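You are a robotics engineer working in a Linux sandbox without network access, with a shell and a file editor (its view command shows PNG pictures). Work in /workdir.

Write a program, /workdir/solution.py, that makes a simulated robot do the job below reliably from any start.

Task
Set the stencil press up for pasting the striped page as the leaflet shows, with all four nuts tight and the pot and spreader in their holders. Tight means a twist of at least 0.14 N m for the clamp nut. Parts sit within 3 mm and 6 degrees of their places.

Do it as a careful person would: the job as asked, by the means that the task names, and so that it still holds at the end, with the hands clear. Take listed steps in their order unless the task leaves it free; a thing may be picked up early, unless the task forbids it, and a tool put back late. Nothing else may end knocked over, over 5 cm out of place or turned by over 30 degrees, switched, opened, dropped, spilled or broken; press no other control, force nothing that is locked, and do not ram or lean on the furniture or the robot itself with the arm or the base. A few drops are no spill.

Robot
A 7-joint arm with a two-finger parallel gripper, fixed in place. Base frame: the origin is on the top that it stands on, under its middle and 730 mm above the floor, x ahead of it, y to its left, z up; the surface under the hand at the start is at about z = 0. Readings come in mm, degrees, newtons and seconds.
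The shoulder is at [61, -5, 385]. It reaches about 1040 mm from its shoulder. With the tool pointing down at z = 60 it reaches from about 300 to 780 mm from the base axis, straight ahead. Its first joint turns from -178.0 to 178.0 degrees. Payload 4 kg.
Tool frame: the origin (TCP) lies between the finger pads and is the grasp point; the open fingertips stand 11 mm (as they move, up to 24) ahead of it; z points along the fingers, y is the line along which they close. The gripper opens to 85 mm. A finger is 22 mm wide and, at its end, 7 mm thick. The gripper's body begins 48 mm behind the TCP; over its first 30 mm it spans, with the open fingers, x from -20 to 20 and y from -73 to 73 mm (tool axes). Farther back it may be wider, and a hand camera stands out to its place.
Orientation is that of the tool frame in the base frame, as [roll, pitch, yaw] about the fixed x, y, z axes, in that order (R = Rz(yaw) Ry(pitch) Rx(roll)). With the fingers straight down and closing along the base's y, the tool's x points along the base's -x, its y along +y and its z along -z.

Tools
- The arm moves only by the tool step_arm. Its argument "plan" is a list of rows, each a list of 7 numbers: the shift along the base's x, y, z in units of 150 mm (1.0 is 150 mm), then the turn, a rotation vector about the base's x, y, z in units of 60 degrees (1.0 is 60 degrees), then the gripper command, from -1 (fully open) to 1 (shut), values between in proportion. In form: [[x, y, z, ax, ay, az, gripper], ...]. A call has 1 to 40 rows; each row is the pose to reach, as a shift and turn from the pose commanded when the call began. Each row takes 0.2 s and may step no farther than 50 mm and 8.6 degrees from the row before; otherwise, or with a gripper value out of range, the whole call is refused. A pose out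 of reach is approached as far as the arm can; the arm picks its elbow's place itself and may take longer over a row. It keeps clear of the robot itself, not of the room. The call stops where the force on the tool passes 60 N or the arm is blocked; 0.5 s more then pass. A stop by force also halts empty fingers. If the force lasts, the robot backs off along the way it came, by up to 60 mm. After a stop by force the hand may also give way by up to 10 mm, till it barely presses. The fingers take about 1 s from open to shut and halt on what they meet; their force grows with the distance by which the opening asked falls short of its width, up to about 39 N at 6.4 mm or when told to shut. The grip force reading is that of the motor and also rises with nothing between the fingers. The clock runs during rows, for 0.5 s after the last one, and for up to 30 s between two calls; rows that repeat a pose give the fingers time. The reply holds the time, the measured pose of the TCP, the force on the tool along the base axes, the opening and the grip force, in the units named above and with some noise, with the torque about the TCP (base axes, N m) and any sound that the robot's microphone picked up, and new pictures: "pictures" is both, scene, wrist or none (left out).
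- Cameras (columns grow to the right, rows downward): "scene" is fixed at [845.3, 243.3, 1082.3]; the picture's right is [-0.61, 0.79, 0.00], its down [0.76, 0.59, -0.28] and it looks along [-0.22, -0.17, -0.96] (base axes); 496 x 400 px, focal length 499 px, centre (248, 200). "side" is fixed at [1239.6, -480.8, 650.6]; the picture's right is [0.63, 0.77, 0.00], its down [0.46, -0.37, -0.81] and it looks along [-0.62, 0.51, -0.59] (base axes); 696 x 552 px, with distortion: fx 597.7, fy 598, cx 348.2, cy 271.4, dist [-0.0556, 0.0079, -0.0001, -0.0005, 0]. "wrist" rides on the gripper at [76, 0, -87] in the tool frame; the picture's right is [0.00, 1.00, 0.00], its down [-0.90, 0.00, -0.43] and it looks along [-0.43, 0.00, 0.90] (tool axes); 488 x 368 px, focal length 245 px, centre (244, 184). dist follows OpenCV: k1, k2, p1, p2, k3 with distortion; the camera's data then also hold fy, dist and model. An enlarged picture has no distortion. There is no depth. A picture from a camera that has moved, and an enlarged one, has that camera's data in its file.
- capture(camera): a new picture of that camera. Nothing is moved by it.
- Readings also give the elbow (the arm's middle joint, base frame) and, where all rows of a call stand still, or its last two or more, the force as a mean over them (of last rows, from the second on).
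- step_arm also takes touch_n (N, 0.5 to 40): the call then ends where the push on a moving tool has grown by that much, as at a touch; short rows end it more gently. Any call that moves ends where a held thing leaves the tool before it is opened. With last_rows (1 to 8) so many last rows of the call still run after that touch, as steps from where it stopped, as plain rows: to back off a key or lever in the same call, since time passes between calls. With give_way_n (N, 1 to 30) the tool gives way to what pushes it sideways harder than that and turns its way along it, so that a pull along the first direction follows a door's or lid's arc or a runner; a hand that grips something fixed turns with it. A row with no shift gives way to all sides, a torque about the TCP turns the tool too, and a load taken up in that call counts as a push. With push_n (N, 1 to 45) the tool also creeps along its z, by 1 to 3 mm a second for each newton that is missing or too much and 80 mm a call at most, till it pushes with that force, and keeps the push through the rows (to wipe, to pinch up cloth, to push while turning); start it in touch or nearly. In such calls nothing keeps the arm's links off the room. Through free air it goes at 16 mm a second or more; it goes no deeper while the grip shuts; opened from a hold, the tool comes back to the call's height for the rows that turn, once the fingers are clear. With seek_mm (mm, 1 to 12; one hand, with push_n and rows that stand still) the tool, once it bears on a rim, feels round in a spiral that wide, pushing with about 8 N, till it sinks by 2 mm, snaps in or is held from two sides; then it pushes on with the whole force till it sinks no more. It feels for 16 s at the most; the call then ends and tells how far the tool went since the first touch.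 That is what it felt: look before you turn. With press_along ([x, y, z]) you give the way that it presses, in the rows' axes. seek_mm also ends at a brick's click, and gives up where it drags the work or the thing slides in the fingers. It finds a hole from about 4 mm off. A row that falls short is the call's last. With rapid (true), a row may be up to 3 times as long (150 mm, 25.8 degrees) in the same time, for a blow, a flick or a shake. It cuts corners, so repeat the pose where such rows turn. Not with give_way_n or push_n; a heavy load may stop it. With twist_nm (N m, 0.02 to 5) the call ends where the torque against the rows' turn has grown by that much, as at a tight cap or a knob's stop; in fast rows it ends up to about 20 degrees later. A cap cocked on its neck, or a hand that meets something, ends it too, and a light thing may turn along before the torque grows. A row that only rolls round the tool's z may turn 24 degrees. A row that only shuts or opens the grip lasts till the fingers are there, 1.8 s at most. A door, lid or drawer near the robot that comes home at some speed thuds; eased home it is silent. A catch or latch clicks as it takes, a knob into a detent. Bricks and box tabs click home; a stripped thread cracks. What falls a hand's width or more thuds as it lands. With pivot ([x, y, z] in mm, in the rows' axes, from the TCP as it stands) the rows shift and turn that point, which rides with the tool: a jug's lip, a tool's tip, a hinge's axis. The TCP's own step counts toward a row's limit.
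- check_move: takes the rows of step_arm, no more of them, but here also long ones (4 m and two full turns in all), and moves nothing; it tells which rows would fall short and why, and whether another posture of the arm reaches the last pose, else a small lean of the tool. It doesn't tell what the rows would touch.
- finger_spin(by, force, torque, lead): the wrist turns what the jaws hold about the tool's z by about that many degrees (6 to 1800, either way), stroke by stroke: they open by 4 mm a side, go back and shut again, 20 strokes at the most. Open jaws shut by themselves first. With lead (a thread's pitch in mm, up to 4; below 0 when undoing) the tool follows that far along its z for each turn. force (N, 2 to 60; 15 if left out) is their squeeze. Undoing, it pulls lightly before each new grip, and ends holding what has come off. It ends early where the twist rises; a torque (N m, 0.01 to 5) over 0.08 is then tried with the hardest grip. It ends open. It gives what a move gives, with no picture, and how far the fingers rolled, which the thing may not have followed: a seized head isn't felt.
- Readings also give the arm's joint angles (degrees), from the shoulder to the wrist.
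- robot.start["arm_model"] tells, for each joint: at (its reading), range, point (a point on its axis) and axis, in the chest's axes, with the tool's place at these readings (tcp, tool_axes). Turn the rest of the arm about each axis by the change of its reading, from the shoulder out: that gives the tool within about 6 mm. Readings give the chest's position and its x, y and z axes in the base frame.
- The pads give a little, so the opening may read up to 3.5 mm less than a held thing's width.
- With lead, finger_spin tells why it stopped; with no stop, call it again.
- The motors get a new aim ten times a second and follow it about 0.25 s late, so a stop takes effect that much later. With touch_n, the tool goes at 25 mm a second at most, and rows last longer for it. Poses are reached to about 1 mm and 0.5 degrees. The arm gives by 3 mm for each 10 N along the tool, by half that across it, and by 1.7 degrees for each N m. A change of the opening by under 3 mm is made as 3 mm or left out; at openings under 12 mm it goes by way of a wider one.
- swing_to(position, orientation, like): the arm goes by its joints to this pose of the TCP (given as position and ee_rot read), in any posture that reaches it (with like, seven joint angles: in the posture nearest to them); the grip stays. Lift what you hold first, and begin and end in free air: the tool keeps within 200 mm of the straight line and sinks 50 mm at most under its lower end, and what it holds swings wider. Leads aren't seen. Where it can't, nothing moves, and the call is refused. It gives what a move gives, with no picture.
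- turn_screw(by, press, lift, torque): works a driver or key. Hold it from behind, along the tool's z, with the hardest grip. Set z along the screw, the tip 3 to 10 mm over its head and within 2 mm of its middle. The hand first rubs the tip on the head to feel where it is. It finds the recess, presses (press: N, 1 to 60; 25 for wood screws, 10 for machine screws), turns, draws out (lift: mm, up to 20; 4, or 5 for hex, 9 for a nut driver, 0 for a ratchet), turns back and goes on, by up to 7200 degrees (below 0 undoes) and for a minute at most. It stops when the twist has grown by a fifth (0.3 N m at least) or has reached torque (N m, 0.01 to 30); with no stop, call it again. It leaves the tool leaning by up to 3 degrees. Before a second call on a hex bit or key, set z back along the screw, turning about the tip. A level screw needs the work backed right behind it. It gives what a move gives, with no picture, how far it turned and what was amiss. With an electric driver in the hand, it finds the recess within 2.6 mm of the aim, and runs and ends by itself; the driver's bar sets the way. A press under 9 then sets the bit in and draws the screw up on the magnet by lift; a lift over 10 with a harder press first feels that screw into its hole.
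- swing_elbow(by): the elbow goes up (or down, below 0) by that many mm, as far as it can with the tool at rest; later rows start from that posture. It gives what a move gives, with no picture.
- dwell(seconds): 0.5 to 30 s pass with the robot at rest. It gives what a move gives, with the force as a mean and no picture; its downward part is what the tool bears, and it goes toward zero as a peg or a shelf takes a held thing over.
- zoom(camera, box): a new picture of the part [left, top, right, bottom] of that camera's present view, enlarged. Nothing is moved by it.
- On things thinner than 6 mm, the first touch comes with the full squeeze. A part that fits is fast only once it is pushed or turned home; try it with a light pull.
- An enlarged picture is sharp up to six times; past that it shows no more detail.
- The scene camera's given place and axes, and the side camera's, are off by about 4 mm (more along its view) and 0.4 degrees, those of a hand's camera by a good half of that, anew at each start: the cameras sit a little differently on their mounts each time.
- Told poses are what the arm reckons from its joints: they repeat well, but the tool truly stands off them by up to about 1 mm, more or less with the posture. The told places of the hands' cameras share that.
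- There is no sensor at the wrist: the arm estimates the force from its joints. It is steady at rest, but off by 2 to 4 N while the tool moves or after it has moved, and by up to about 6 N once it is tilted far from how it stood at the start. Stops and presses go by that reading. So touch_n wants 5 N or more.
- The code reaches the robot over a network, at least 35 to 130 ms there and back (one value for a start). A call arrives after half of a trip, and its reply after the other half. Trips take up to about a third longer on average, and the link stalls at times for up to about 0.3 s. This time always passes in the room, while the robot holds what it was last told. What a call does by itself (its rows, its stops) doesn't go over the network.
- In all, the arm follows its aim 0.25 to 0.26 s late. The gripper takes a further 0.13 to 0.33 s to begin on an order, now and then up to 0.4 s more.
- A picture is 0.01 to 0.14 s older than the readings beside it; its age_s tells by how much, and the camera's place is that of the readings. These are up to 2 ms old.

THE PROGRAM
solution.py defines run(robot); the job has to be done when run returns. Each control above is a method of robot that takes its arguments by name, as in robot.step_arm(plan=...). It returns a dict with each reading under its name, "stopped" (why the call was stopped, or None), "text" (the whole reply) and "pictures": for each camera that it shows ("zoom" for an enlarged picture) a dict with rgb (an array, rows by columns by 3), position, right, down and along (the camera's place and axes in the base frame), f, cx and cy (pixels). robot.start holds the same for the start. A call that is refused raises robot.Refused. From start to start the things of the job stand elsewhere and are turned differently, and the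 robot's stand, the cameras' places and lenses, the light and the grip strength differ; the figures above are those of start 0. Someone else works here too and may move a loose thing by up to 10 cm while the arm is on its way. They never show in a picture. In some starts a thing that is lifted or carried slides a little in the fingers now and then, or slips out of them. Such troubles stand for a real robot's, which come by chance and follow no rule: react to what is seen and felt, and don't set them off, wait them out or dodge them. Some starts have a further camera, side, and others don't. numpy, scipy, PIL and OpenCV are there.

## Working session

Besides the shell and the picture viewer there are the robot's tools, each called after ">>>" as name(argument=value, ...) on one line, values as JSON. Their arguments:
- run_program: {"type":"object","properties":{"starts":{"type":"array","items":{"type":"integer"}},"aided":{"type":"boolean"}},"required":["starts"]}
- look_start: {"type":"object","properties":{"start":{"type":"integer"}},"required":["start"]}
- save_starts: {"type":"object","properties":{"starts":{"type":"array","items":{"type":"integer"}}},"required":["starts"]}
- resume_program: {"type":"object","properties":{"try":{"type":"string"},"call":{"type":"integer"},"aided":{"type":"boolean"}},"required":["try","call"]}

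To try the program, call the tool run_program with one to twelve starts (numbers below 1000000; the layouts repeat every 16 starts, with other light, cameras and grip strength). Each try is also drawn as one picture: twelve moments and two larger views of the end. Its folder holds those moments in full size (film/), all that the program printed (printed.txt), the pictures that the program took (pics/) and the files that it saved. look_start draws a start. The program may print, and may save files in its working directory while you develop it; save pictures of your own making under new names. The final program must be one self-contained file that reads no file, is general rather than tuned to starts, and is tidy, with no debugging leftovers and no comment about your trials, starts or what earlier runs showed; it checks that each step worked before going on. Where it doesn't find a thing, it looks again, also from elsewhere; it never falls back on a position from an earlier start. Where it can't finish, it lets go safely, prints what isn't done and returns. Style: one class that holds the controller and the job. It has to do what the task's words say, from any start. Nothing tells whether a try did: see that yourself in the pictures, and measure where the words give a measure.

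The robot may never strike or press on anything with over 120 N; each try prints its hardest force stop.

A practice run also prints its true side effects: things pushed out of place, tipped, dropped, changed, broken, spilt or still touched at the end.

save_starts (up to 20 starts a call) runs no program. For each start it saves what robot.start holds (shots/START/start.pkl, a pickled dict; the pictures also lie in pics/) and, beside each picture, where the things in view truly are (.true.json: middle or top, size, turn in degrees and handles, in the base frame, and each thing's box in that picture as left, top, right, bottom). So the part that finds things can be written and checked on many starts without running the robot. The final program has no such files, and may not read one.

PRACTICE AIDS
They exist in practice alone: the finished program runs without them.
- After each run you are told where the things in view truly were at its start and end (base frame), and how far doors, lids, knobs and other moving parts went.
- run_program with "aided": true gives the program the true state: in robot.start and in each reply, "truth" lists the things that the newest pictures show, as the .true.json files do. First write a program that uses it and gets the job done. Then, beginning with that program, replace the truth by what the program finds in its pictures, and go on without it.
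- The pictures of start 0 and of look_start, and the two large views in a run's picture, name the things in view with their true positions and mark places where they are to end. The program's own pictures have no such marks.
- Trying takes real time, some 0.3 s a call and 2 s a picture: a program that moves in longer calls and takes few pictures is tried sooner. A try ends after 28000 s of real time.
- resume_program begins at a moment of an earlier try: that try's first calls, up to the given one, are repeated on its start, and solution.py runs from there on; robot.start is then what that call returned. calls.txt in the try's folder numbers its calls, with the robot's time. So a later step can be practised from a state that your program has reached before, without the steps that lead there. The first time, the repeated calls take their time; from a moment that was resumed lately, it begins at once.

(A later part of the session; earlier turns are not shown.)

```bash
cd /workdir && cat src/30_vision*
```

```text
    # ------------------------------------------------------------ pictures

    @staticmethod
    def camera_pose(picture):
        pose = shift(picture["position"])
        axes = np.array([picture["right"], picture["down"], picture["along"]]).T
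        pose[:3, :3] = Rotation.from_matrix(axes).as_matrix()
        return pose

    def view_of(self, picture, on_hand=True):
        told = self.camera_pose(picture)
        return Record(image=cv2.GaussianBlur(picture["rgb"].astype(np.float32), (0, 0), 0.8),
                      told=told, tool=told @ inverse(CAMERA) if on_hand else self.tool,
                      on_hand=on_hand, opening=self.opening, focal=picture["f"],
                      centre=np.array([picture["cx"], picture["cy"]]) - 0.5)

    def eye(self, view):
        """The pose of the camera that took a view."""
        return view.told @ self.mount if view.on_hand else view.told

    def project(self, view, points):
        local = carry(inverse(self.eye(view)), points)
        return view.centre + view.focal * local[..., :2] / np.maximum(local[..., 2:], 1)

    def ray(self, view, pixels):
        flat = (np.asarray(pixels, float) - view.centre) / view.focal
        local = np.concatenate([flat, np.ones_like(flat[..., :1])], -1)
        return unit(local @ self.eye(view)[:3, :3].T)

    def on_level(self, view, pixels, height):
        """Where the rays through pixels meet a level plane."""
        origin, rays = self.eye(view)[:3, 3], self.ray(view, pixels)
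        return origin + rays * (height - origin[2]) / np.minimum(rays[..., 2:], -0.05)

    @staticmethod
    def colours(image, pixels):
        """The colours at an array of rows of pixels."""
        pixels = pixels.astype(np.float32)
        return cv2.remap(image, pixels[..., 0], pixels[..., 1], cv2.INTER_LINEAR)

    @staticmethod
    def in_frame(view, pixels, margin=2):
        size = np.array(view.image.shape[1::-1])
        return ((pixels >= margin) & (pixels <= size - 1 - margin)).all(-1)

    @staticmethod
    def hand_solids(view):
        ends, links = fingers(view.opening)
        solids = posed(ends + links + WRIST, view.tool)
        solids[:, 3:6] += [0.8, 0.2, 0.8]
        return solids

    def look(self, points=None):
        """A picture of the hand camera: whole, or enlarged round some points."""
        if points is None:
            return self.view_of(self.robot.capture(camera="wrist")["pictures"]["wrist"])
        whole = self.robot.start["pictures"]["wrist"]
        size = np.array(whole["rgb"].shape[1::-1], float)
        frame = Record(told=self.tool @ CAMERA, on_hand=True, focal=whole["f"],
                       centre=np.array([whole["cx"], whole["cy"]]))
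        pixels = np.clip(self.project(frame, points), 0, size)
        low, high = pixels.min(0), pixels.max(0)
        half = size / 2 * np.clip(((high - low + 22) / size).max(), 1 / 6, 1)
        middle = np.clip((low + high) / 2, half, size - half)
        if half[0] > 0.47 * size[0]:
            return self.look()
        area = np.concatenate([middle - half, middle + half]).round().tolist()
        return self.view_of(self.robot.zoom(camera="wrist", box=area)["pictures"]["zoom"])

    # ------------------------------------------------------------ fitting edges

    def visible_edges(self, kind, pose, view, others):
        """The edge samples of a thing that a view should show, in the thing's frame."""
        edges = SHAPES[kind].edges
        eye = self.eye(view)[:3, 3]
        sight = unit(carry(inverse(pose), eye) - edges[:, :3])
        a, b = (edges[:, 6:9] * sight).sum(1), (edges[:, 9:12] * sight).sum(1)
        sort = edges[:, 18]
        outline = (a * b < 0) & (sort != PRINTED)
        crease = (np.minimum(a, b) > 0.15) & (sort == SHARP)
        edges = edges.copy()
        edges[crease, 15:18] = ANY
        keep = outline | crease | ((a > 0.17) & (sort == PRINTED))
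        keep &= np.abs((edges[:, 3:6] * sight).sum(1)) < 0.97
        keep &= self.in_frame(view, self.project(view, carry(pose, edges[:, :3])), 5)
        edges, sight = edges[keep], sight[keep]
        if not len(edges):
            return edges
        lifted = carry(pose, edges[:, :3] + 0.5 * edges[:, 12:15] + 1.2 * sight)
        own = [] if kind == "leaflet" else [posed(SHAPES[kind].solids, pose)]
        solids = np.vstack([others, self.hand_solids(view)] + own)
        solids = solids[solids[:, 2] + np.linalg.norm(solids[:, 3:6], axis=1) > lifted[:, 2].min()]
        return edges[~hidden(solids, eye, lifted)]

    def match_edges(self, edges, pose, view, reach):
        """Searches the picture across each edge sample, as far as the reach (mm)."""
        points = carry(pose, edges[:, :3])
        pixels = self.project(view, points)
        along, outward = (self.project(view, carry(pose, edges[:, :3] + 0.1 * way)) - pixels
                          for way in (edges[:, 3:6], edges[:, 12:15]))
        along = unit(along)
        normals = along[:, ::-1] * [1, -1]
        normals *= np.where((normals * outward).sum(1) < 0, -1, 1)[:, None]
        scale = view.focal / carry(inverse(self.eye(view)), points)[:, 2]
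        span = np.maximum(reach * scale, 2.0)
        step = np.maximum(span / 12, 0.5)
        offsets = np.arange(-14, 15) * step[:, None]
        line = pixels[:, None] + offsets[..., None] * normals[:, None]
        aside = (along * np.maximum(step, 1)[:, None])[:, None]
        profile = sum(self.colours(view.image, line + k * aside) for k in (-1, 0, 1)) / 3
        profile /= profile.mean(1, keepdims=True) + 25
        change = (profile[:, 4:] + profile[:, 3:-1] - profile[:, 1:-3] - profile[:, :-4]) / 2
        cue = edges[:, 15:18]
        known = np.abs(cue).sum(1) > 0
        strength = np.where(known[:, None], (change * cue[:, None]).sum(2),
                            np.linalg.norm(change, axis=2) / 2)
        strength *= self.in_frame(view, line[:, :-4], 0) & self.in_frame(view, line[:, 4:], 0)
        offsets = offsets[:, 2:-2]
        peaks = (strength[:, 1:-1] >= strength[:, :-2]) & (strength[:, 1:-1] > strength[:, 2:])
        rating = peaks * strength[:, 1:-1] * np.exp(-(offsets[:, 1:-1] / span[:, None]) ** 2)
        rating *= np.abs(offsets[:, 1:-1]) <= span[:, None]
        rows, best = np.arange(len(edges)), rating.argmax(1) + 1
        before, peak, after = (strength[rows, best + k] for k in (-1, 0, 1))
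        fine = 0.5 * (before - after) / np.minimum(before - 2 * peak + after, -1e-6)
        found = offsets[rows, best] + np.clip(fine, -1, 1) * step
        weight = np.clip((peak - 0.012) / 0.04, 0, 1) * (rating.max(1) > 0)
        return Record(view=view, points=edges[:, :3], normals=normals, scale=scale, span=span,
                      pixels=pixels + found[:, None] * normals, weight=weight, known=known,
                      swells=scale * (edges[:, 18] != PRINTED))

    def misses(self, match, pose):
        """How many pixels each sample lies off the edge that was found for it."""
        pixels = self.project(match.view, carry(pose, match.points))
        return ((pixels - match.pixels) * match.normals).sum(1)

    @staticmethod
    def trust(match, misses, reach):
        """Robust weights of matched samples; far off, only edges of known colour count fully."""
        share = np.where(match.known | (reach < 1.3), 1.0, 0.25)
        noise = np.hypot(0.7, 0.3 * reach * match.scale)
        return match.weight * share / (1 + (misses / noise) ** 2) ** 2 / noise ** 2

    def fit(self, kind, guess, views, reach, spread, axes=None, without=None):
        """The pose of a thing that best explains the views, and the share of edges that agree.

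        spread tells how far the guess may be off along and about the axes of a frame. Outlines
        may seem a little swollen or shrunk, so that is fitted too rather than taken for depth.
        """
        others = self.solids(kind if kind in ("press", "leaflet") else without)
        others = others[others[:, 3:6].max(1) < 500]
        if self.held is not None and self.held is not without:
            others = np.vstack([others, posed(SHAPES[self.held.kind].solids,
                                              self.tool @ self.held.in_hand)])
        whiten = np.eye(7) / SWELL
        whiten[:6, :6] = np.kron(np.eye(2), np.eye(3) if axes is None else axes[:3, :3].T)
        whiten[:6] /= np.array(spread, float)[:, None]
        prior = whiten.T @ whiten
        pose, swell, matches = guess, 0.0, []
        reaches = [reach * 0.7 ** k for k in range(12) if reach * 0.7 ** k > 0.55] + [0.5, 0.5]
        for reach in reaches:
            seen = [(self.visible_edges(kind, pose, view, others), view) for view in views]
            matches = [self.match_edges(edges, pose, view, reach) for edges, view in seen
                       if len(edges) > 4]
            for _ in range(3):
                normal = prior.copy()
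                pull = prior @ np.hstack([*difference(guess, pose), swell])
                for match in matches:
                    misses = self.misses(match, pose) + swell * match.swells
                    slopes = np.column_stack([self.slopes(match, pose), match.swells])
                    weights = self.trust(match, misses, reach) * max(1, reach) ** 2
                    weighted = slopes.T * weights * min(1, 50 / len(weights))
                    normal += weighted @ slopes
                    pull += weighted @ misses
                step = -np.linalg.solve(normal, pull)
                pose, swell = moved(pose, step[:3], step[3:6]), swell + step[6]
        self.swell = swell  # DEV
        return pose, self.agreement(matches, pose, swell)

    def agreement(self, matches, pose, swell):
        """The share of edges that lie where they should, as a mean over two crossing directions
        in which straight lines alone count for little."""
        expected, met = 3 * np.eye(2), np.zeros((2, 2))
        for match in matches:
            near = np.abs(self.misses(match, pose) + swell * match.swells) < 1 + 0.25 * match.scale
            expected += match.normals.T @ match.normals
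            met += (match.normals.T * match.weight * near) @ match.normals
        self.old = np.trace(met) / (np.trace(expected) + 2)  # DEV
        return np.sqrt(max(np.linalg.det(met), 0) / np.linalg.det(expected))

    def slopes(self, match, pose):
        """How the misses change with a shift and a turn of the pose."""
        eye = self.eye(match.view)
        points = carry(pose, match.points)
        local = carry(inverse(eye), points)
        depthwise = -(match.normals * local[:, :2]).sum(1) / local[:, 2]
        by_shift = np.column_stack([match.normals, depthwise]) @ eye[:3, :3].T
        by_shift *= (match.view.focal / local[:, 2])[:, None]
        return np.hstack([by_shift, np.radians(np.cross(points - pose[:3, 3], by_shift))])

    def calibrate(self, views):
        """Finds how the camera sits on its mount, together with the pose of the press."""
        def varied(step):
            mount = start_mount @ moved(np.eye(4), step[:3], step[3:6])
            return mount, moved(start_press, step[6:9], step[9] * Z)

        start_mount, start_press, state = self.mount, self.press, np.zeros(10)
        prior = np.diag(1 / np.array([3, 3, 3, 0.4, 0.4, 0.4, 10, 10, 0.06, 3]) ** 2)
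        nothing = posed(STAND, np.eye(4))
        for reach in (18, 13, 9, 6, 4, 3, 2, 1.5, 1, 0.7, 0.5):
            seen = [(self.visible_edges("press", self.press, view, nothing), view) for view in views]
            matches = [self.match_edges(edges, self.press, view, reach) for edges, view in seen
                       if len(edges) > 4]

            def all_misses(step):
                self.mount, self.press = varied(step)
                return [self.misses(match, self.press) for match in matches]

            for _ in range(3):
                nudged = [np.concatenate(all_misses(state + 0.01 * way)) for way in np.eye(10)]
                misses = all_misses(state)
                weights = np.concatenate([self.trust(match, miss, reach)
                                          for match, miss in zip(matches, misses)])
                weights *= 0.2 * max(1, reach) ** 2
                misses = np.concatenate(misses)
                slopes = (np.array(nudged) - misses) / 0.01
                state = state - np.linalg.solve((slopes * weights) @ slopes.T + prior,
                                                (slopes * weights) @ misses + prior @ state)
            self.mount, self.press = varied(state)
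        return np.mean(np.abs(misses) < 1.2)
```

```bash
cd /workdir && cat src/40_find* src/50_plan*
```

```text
    # ------------------------------------------------------------ finding things

    def sightings(self, kind, view, frame, region, least, count):
        """Where a thing's colours show in a region of a level frame, the best places first."""
        look = LOOKS[kind]
        grid = plan_grid(*region, look.spacing, look.height)
        pixels = self.project(view, carry(frame, grid))
        valid = self.in_frame(view, pixels)
        if valid.sum() < 100:
            return []
        colours = self.colours(view.image, pixels) / self.white
        colours[~valid] = np.median(colours[valid].mean(1))
        maps = {tint: np.float32(share * valid)
                for tint, share in tints(np.float32(colours), look.spacing).items()}
        scores = np.array([sum(cv2.filter2D(maps[tint], -1, kernel, borderType=cv2.BORDER_CONSTANT)
                               for tint, kernel in stamps(kind, yaw).items())
                           for yaw in look.yaws]) * valid
        best, found = scores.max(0), []
        while len(found) < count and best.max() > least:
            row, column = np.unravel_index(best.argmax(), best.shape)
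            place = shift(grid[row, column]) @ turn(Z, look.yaws[scores[:, row, column].argmax()])
            found.append(frame @ place)
            if kind != "press": print(f"    sight {kind} {best.max():.2f} {place[:2, 3]}")  # DEV
            own = posed([look.patches[0][2]], place)
            best[gaps(own, grid.reshape(-1, 3)).reshape(best.shape) < 10] = 0
        return found

    def press_in(self, view):
        """The pose of the press that one view suggests, or None."""
        pixels = view.image.reshape(-1, 3)
        brightness = pixels.mean(1)
        low, high = np.percentile(brightness, (55, 92))
        self.white = np.median(pixels[(brightness >= low) & (brightness <= high)], axis=0)
        self.white /= self.white.mean()
        fits = []
        for sighting in self.sightings("press", view, np.eye(4), (-300, 1200, -900, 900), LOOKS["press"].least, 1):
            for way in (np.eye(4), shift(0, 40, 0) @ turn(Z, 180), turn(Z, 180)):
                self.press = sighting @ way @ shift(0, 0, -LOOKS["press"].height)
                fits.append(self.fit("press", self.press, [view], 20, (20, 20, 0.1, 0.1, 0.1, 4)))
        return max(fits, key=lambda found: found[1])[0] if fits else None

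    def overviews(self):
        """Views of the whole table: from the fixed cameras, then from the hand held high."""
        fixed = [name for name in ("scene", "side") if name in self.robot.start["pictures"]]
        for name in fixed:
            yield self.view_of(self.robot.start["pictures"][name], on_hand=False)
        for azimuth in (0, 45, -45):
            if self.swing(self.pose_of([azimuth, 10, 80, 0, 60, 0])):
                yield self.look()
                yield self.view_of(self.robot.capture(camera="scene")["pictures"]["scene"], False)

    def find_press(self):
        for overview in self.overviews():
            self.press, self.mount = self.press_in(overview), np.eye(4)
            if self.press is None:
                continue
            self.leaflet = self.press @ shift(0, 210, 0)
            views = [self.look() for pose in self.calibration_poses() if self.travel(pose)]
            if len(views) >= 3 and self.calibrate(views) > 0.7:
                table = carry(self.press, plan_grid(-300, 300, 190, 200, 10))
                pixels = [self.project(view, table) for view in views]
                colours = np.vstack([self.colours(view.image, spots)[self.in_frame(view, spots)]
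                                     for view, spots in zip(views, pixels)])
                self.white = np.median(colours / colours.mean(1, keepdims=True), axis=0)
                return
        raise RuntimeError("the press was not found")

    def calibration_poses(self):
        """Poses that look at the press with the hand turned and leaning in several ways."""
        middle = carry(self.press, (0, 0, PRESS_TOP))
        offset = middle - self.shoulder
        outward = turn(Z, np.degrees(np.arctan2(offset[1], offset[0])))
        side = 1 if self.present_posture()[5] >= 0 else -1
        for twist, nod in ((100, 0), (0, 0), (-100, 0), (-90, 30)):
            for lean in (0, 8, -8, 16, -16, 25, 35, 45):
                pose = (outward @ turn(Y, -lean) @ turn(X, 180) @ turn(Z, -side * twist)
                        @ turn(Y, nod))
                pose[:3, 3] = middle - carry(pose @ CAMERA, 290 * Z)
                if self.strain(pose) < 4:
                    yield pose
                    break

    def find_leaflet(self):
        """The leaflet is in the arm's way: finds it by two of its dark pictures."""
        inner, outer = (np.vstack([carry(LEAFLET_FACE, points + margin * normals)
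                                   for points, normals in (polygon(corners, 12, 8)
                                                           for corners in LEAFLET_PICTURES)])
                        for margin in (-4, 5))
        guesses = np.array([self.press @ shift(x, y, 0) @ turn(Z, yaw) for x, y, yaw in product(
            range(-160, 161, 5), range(185, 300, 4), range(-15, 16, 3))])
        aim = carry(self.press, (0, 255, 50))
        for way in ((0, -0.6, 1), (0.4, -0.8, 1), (-0.4, -0.8, 1)):
            if not self.go_and_see(aim, 370, self.press[:3, :3] @ unit(np.array(way))):
                continue
            view = self.look()
            light = np.log(view.image.mean(2) + 4)
            dark, pale = (self.colours(light, self.project(
                view, points @ guesses[:, :3, :3].transpose(0, 2, 1) + guesses[:, None, :3, 3]))
                for points in (inner, outer))
            contrast = np.clip(pale - dark, -0.3, 0.3) * (np.minimum(pale, dark) > 0)
            pose, score = self.fit("leaflet", guesses[contrast.mean(1).argmax()], [view], 4,
                                   (5, 5, 0.1, 0.1, 0.1, 3))
            print("leaflet", score, contrast.mean(1).max())  # DEV
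            if score > 0.45:
                self.leaflet = pose
                return

    def go_and_see(self, point, how_far, way=Z):
        """Brings the hand camera to look at a point, as nearly from one way as it can."""
        cameras = np.array([aimed(turn(X, 180), 2, -way) @ spin @ turn(X, tilt) @ roll
                            for tilt in (0, 15, 30, 45) for spin in spins(8 if tilt else 1)
                            for roll in spins(12)])
        cameras[:, :3, 3] = point - how_far * cameras[:, :3, 2]
        tools = cameras @ inverse(CAMERA)
        aslant = np.degrees(np.arccos(np.clip(-cameras[:, :3, 2] @ way, -1, 1)))
        costs = self.strain(tools) + (aslant / 15) ** 2
        costs += np.abs(self.posture(tools)[:, 5] - self.present_posture()[5]) / 200
        solids, tries = self.solids(), 0
        for index in np.argsort(costs)[:np.isfinite(costs).sum()]:
            if self.hand_fits(tools[index], self.opening, solids, 40, 40):
                tries += 1
                if self.travel(tools[index]):
                    return True
                if tries > 5:
                    break
        return False

    def floor_under(self, point, without=None):
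        heights = np.arange(60, -0.1, -0.25)
        column = np.array([[*point[:2], height] for height in heights])
        inside = gaps(self.solids(without), column).min(0) <= 0.01
        return heights[inside.argmax()] if inside.any() else 0.0

    def settled(self, kind, pose, score, view, without=None):
        """The pose laid level on what is under it, if the view agrees; else just resting on it."""
        up = pose[2, :3]
        upright = np.eye(3)[np.abs(up).argmax()] * np.sign(up[np.abs(up).argmax()])
        if kind in ROUND and abs(up[2]) < 0.5:
            upright = unit(up * [1, 1, 0])
        way = pose[:3, :3] @ upright
        level = moved(pose, 0, unit(np.cross(way, Z)) * angle_between(way, Z))
        skin = carry(level, SHAPES[kind].skin)
        sole = skin[skin[:, 2] < skin[:, 2].min() + 0.3]
        drop = sole[0, 2] - self.floor_under(sole.mean(0), without)
        sight = pose[:3, 3] - self.eye(view)[:3, 3]
        doubt = 2.5 + 0.015 * np.linalg.norm(sight)
        if angle_between(way, Z) < 14 and abs(drop) < doubt:
            level = moved(level, -drop * sight / sight[2])
            level, level_score = self.fit(kind, level, [view], 1.5, (3, 3, 0.01, 0.01, 0.01, 5),
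                                          without=without)
            if level_score > score - (0.25 if kind == "spreader" else 0.1):
                return level, max(score, level_score)
        if kind in ROUND or kind == "bar":
            solids, skin = self.solids(without), carry(pose, SHAPES[kind].skin)
            runs = np.arange(-doubt, doubt, 0.3)
            free = [clearance(solids, skin + run * unit(sight), 1) > -0.2 for run in runs]
            if any(free) and not free[-1]:
                pose = moved(pose, runs[np.flatnonzero(free)[-1]] * unit(sight))
        return pose, score

    def footholds(self, kind, sighting, view):
        """Where along the line of sight a thing would stand: on what lies under its middle, and
        on what lies under its highest end."""
        pixel = self.project(view, sighting[:3, 3])
        height = LOOKS[kind].height - BOARD_TOP
        line = np.array([self.on_level(view, pixel, floor + height) - height * Z
                         for floor in np.arange(40, -0.1, -0.5)])
        solids = self.solids()
        ends = 0.9 * SHAPES[kind].solids[0][4] * sighting[:3, 1]
        firsts = [np.append(gaps(solids, line + aside).min(0)[:-1] <= 0.01, True).argmax()
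                  for aside in (0, ends, -ends)]
        return [moved(sighting, line[first] - sighting[:3, 3])
                for first in dict.fromkeys([firsts[0], min(firsts)])]

    def tinted(self, kind, pose, view, without=None):
        """How well the colours fit. Lines on the pink board can pass for the spreader's edges,
        and a pin on its head has the outline of one that stands upright."""
        if kind not in TELLTALES:
            return 1.0
        points, tint, weight, wanted = TELLTALES[kind]
        points = carry(pose, points)
        pixels = self.project(view, points)
        screens = [self.solids(without), self.hand_solids(view)]
        if kind == "pin":
            screens.append(posed([cylinder(0, 0, 3.4, -15.5, -6)], pose))
        seen = self.in_frame(view, pixels) & ~hidden(np.vstack(screens), self.eye(view)[:3, 3], points)
        shares = tints(np.float32(self.colours(view.image, pixels[None]) / self.white), 30)[tint][0]
        return max(1 - weight * np.abs(shares - wanted)[seen].sum() / (seen.sum() + 1), 0)

    def in_sight(self, kind, pose, view):
        """The share of a part that a view could show at all."""
        eye = self.eye(view)[:3, 3]
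        skin = carry(pose, SHAPES[kind].skin[::3])
        skin += 3 * unit(eye - skin)
        solids = np.vstack([self.solids(), self.hand_solids(view)])
        return np.mean(self.in_frame(view, self.project(view, skin)) & ~hidden(solids, eye, skin))

    def recognise(self, kind, sighting, view):
        """Tries the ways in which a part may lie at a sighting; gives the best pose and score."""
        radius = SHAPES[kind].radius + 6
        close = self.look(carry(sighting, radius * np.vstack([np.eye(3)[:2], -np.eye(3)[:2]])))
        rests = list(RESTS[kind])
        if kind in ("nut", "pot", "bar"):
            rests += [shift(0, 0, 3) @ rests[0] @ spin @ turn(Y, 25)
                      for spin in spins(2 if kind == "bar" else 6)]
        best, best_score = sighting, 0.0
        for (index, rest), base in product(enumerate(rests), self.footholds(kind, sighting, view)):
            pose, score = self.fit(kind, base @ rest, [close], 8, (8, 8, 2.5, 10, 10, 10))
            if 0.25 < score < 0.8 and SHAPES[kind].radius > 40:
                pose, score = self.fit(kind, pose, [close], 6, (5, 5, 2.5, 10, 10, 10))
            pose, score = self.settled(kind, pose, score, close)
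            score *= self.tinted(kind, pose, close) * min(self.in_sight(kind, pose, close) + 0.15, 1)
            afloat = clearance(self.solids(), carry(pose, SHAPES[kind].skin), 20)
            score -= 0.04 * (index > 0) + 0.03 * max(0, afloat - 6)
            if score > best_score:
                best, best_score = pose, score
            if best_score > 0.83:
                break
        self.dev_seen(kind, best, best_score, close)  # DEV
        return best, best_score

    def loose(self, kind):
        taken = [step.part for step in self.steps]
        return [part for part in self.parts
                if part.kind == kind and not any(part is other for other in taken)]

    def lacking(self):
        """The kinds of which fewer parts are known than the job needs."""
        return [kind for kind in SYMMETRIES if sum(part.kind == kind for part in self.parts)
                < sum(step.kind == kind for step in self.steps)]

    def scan(self, region, kinds, least):
        """Adds the parts that the hand camera shows in a region; gives the doubtful sightings."""
        view = self.look()
        eye, doubts = self.eye(view)[:3, 3], []
        screens = np.vstack([self.hand_solids(view), posed(STAND, np.eye(4)),
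                             posed(SHAPES["leaflet"].solids, self.leaflet @ LEAFLET_FACE)])
        for kind in kinds:
            for sighting in self.sightings(kind, view, self.press, region, LOOKS[kind].least, 8):
                point = sighting[None, :3, 3]
                beyond = self.on_level(view, self.project(view, point), 0)
                known = [posed(SHAPES[part.kind].solids, part.pose) for part in self.parts
                         if part.kind == kind or (part.kind in ROUND and kind in ROUND)]
                if (kind not in self.lacking() or hidden(screens, eye, point)[0]
                        or any(hidden(solids, eye, beyond)[0] for solids in known)):
                    continue
                pose, score = self.recognise(kind, sighting, view)
                if any(distance(pose, part.pose) < 12 for part in self.parts if part.kind == kind):
                    continue
                if score > least:
                    self.parts.append(Record(kind=kind, pose=pose, failures=0))
                elif score > 0.43:
                    doubts.append(Record(kind=kind, pose=pose, score=score))
        return doubts

    def survey(self, near=None):
        """Looks over the table till every part is known, beginning near a point if given."""
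        stations = [] if near is None else [(*carry(inverse(self.press), near)[:2], 340, 0, 0)]
        stations += STATIONS
        if self.opening < 80:
            self.set_opening(85)
        for x, y, how_far, *slant in stations:
            if not self.lacking():
                return
            way = self.press[:3, :3] @ unit(np.array([*slant, 1.0]))
            if not self.go_and_see(carry(self.press, (x, y, BOARD_TOP)), how_far, way):
                continue
            region = (max(x - 270, -600), min(x + 270, 590), -215, 330)
            for doubt in sorted(self.scan(region, self.lacking(), SURE), key=lambda one: -one.score):
                point = doubt.pose[:3, 3]
                if doubt.kind in self.lacking() and self.go_and_see(
                        point, 190 + SHAPES[doubt.kind].radius, unit(Z + 0.5 * unit(point * [1, 1, 0]))):
                    x, y, _ = carry(inverse(self.press), point)
                    size = 35 + SHAPES[doubt.kind].radius
                    self.scan((x - size, x + size, y - size, y + size), [doubt.kind], LEAST_SCORE + 0.06)

    def measure(self, part, reach=8):
        """Measures a resting part from where the hand is; tells whether it is still there."""
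        view = self.look(carry(part.pose, SHAPES[part.kind].skin * 1.1))
        guesses = [part.pose]
        if part.kind == "nut":
            guesses += [part.pose @ way for way in (FLIP, *(spin @ turn(Y, 25) for spin in spins(6)))]
        fits = []
        for guess in guesses:
            if len(fits) != 2 or max(score for _, score in fits) < LEAST_SCORE:
                fits.append(self.fit(part.kind, guess, [view], reach, (5, 5, 2, 6, 6, 8), without=part))
        pose, score = max(fits, key=lambda found: found[1])
        pose, score = self.settled(part.kind, pose, score, view, part)
        score *= self.tinted(part.kind, pose, view, part)
        self.dev_seen(part.kind, pose, score, view)  # DEV
        if score > LEAST_SCORE:
            part.pose = pose
        return score > LEAST_SCORE

    def look_anew(self, lost):
        """Forgets where a part and its loose neighbours were, and finds them again."""
        self.parts = [part for part in self.parts if any(part is step.part for step in self.steps)
                      or (part is not lost and not self.neighbours(part, lost))]
        self.survey(lost.pose[:3, 3])

    @staticmethod
    def neighbours(one, other):
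        reach = SHAPES[one.kind].radius + SHAPES[other.kind].radius + 20
        return np.linalg.norm(one.pose[:2, 3] - other.pose[:2, 3]) < reach

    # ------------------------------------------------------------ choosing grips

    def approaches(self, part, rest, drop=0.0):
        """The cost of each grip (rows) in each symmetric way (columns) on a part that is at rest
        in a pose, or is let go a little above it."""
        table = grips(part.kind)
        pose = moved(rest, drop * Z)
        tools = (pose @ np.array(SYMMETRIES[part.kind]))[None] @ table.tool[:, None]
        tilt = np.degrees(np.arccos(np.clip(-tools[..., 2, 2], -1, 1)))
        costs = np.full(tilt.shape, np.inf)
        steep = tilt < 66
        costs[steep] = self.strain(tools[steep]) + (tilt[steep] / 30) ** 2
        costs += 0.1 * (3 - (tools[..., :3, :3] * self.tool[:3, :3]).sum((2, 3)))
        for tool in self.shunned:
            alike = ramp((tools[..., :3, :3] * tool[:3, :3]).sum((2, 3)), 2, 3)
            costs += 4 * alike * (np.linalg.norm(tools[..., :3, 3] - tool[:3, 3], axis=2) < 40)
        solids = self.solids(part)
        near = solids[gaps(solids, pose[None, :3, 3])[:, 0] < SHAPES[part.kind].radius + 40]
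        for opening, width in set(zip(table.opening, table.width)):
            chosen = np.isfinite(costs) & (table.opening == opening)[:, None]
            if not chosen.any():
                continue
            tips = np.array([[x, side * y, fingertip(width)] for x in (-11, 0, 11)
                             for side in BOTH_SIDES for y in (width / 2 + 2, opening / 2 + 7.5)])
            points = tips @ tools[chosen][:, :3, :3].transpose(0, 2, 1) + tools[chosen][:, None, :3, 3]
            below, around = (np.min([gaps(solid[None], points.reshape(-1, 3) + rise * Z)
                                     .reshape(len(points), -1).min(1) for solid in near], axis=0)
                             for rise in (0, 5))
            costs[chosen] += np.where(below < 1.2, np.inf, 0.5 * np.maximum(2.8 - below, 0) ** 2
                                      + 0.3 * np.maximum(6 - around, 0))
        return Record(part=part, rest=rest, pose=pose, tools=tools, costs=costs + drop / 2,
                      solids=solids, checked=set())

    def confirmed(self, options, row):
        """The best tool pose for a grip if the whole hand and arm fit there; else strikes it out."""
        table = grips(options.part.kind)
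        column = options.costs[row].argmin()
        tool, opening = options.tools[row, column], table.opening[row]
        if (row, column) not in options.checked:
            itself = posed(SHAPES[options.part.kind].solids, options.pose)
            solids = np.vstack([options.solids, itself])
            backed = tool @ shift(0, 0, -BACK)
            way = [tool, tool @ shift(0, 0, -BACK / 2), *(moved(backed, z * Z) for z in (0, 15, 35))]
            if not (np.isfinite(self.strain(self.raised(backed, opening)))
                    and self.arm_fits(self.posture(tool))
                    and all(self.hand_fits(pose, opening, solids, 0.8, 7) for pose in way)):
                options.costs[table.family == table.family[row], column] = np.inf
                return None
            options.checked.add((row, column))
        return tool

    def best_move(self, source, target):
        """The best grip that suits a part both where it is and where it is to go, or None."""
        table = grips(source.part.kind)
        while True:
            totals = table.cost + source.costs.min(1) + target.costs.min(1)
            row = totals.argmin()
            if not np.isfinite(totals[row]):
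                return None
            start, end = self.confirmed(source, row), self.confirmed(target, row)
            if start is not None and end is not None:
                return Record(cost=totals[row], start=start, end=end, source=source.rest,
                              target=target.rest, drop=distance(target.pose, target.rest),
                              in_hand=inverse(table.tool[row]), width=table.width[row],
                              opening=table.opening[row], staging=False)

    def free_spots(self, part):
        """Places on the board, in easy reach, where a part can be put down for a new grip."""
        spots = carry(self.press, plan_grid(-340, 340, -80, 120, 20, BOARD_TOP)).reshape(-1, 3)
        solids = self.solids(part)
        solids = solids[solids[:, 2] + solids[:, 5] > BOARD_TOP + 0.5]
        room = gaps(solids, spots + 3 * Z).min(0) - SHAPES[part.kind].radius
        costs = np.abs(np.linalg.norm((spots - self.shoulder)[:, :2], axis=1) - 480) / 100
        costs += np.maximum(50 - room, 0) / 12 + np.linalg.norm(spots - part.pose[:3, 3], axis=1) / 900
        costs[room < 8] = np.inf
        for _ in range(3):
            if np.isfinite(costs.min()):
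                spot = spots[costs.argmin()]
                costs[np.linalg.norm(spots - spot, axis=1) < 110] = np.inf
                yield shift(spot)

    def gentlest_move(self, source, rest, drops):
        """The best move to a place of rest, with the least drop that leaves the fingers room."""
        for drop in drops:
            move = self.best_move(source, self.approaches(source.part, rest, drop))
            if move is not None:
                return move
        return None

    def plan(self, part, step):
        """The next move for a part: to its place, or to a spot that brings that within reach."""
        source = self.approaches(part, part.pose)
        goal = self.approaches(part, self.press @ step.place, 3.5 * (part.kind == "pin"))
        best = self.best_move(source, goal)
        for spot in self.free_spots(part):
            if best is not None and best.cost < 9 + 4 * best.staging:
                break
            for way in STAGES[part.kind]:
                change = difference(self.nearest(part.kind, spot @ way, part.pose), part.pose)
                first = self.gentlest_move(source, spot @ way,
                                           (0, 4, 8) if part.kind in ("pin", "nut") else (0,))
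                if first is None or np.linalg.norm(change) < 12:
                    continue
                second = self.best_move(self.approaches(part, spot @ way), goal)
                first.staging = True
                first.cost += 4 + (50 - 20 * way[2, 2] if second is None else second.cost)
                if best is None or first.cost < best.cost:
                    best = first
        return best
```

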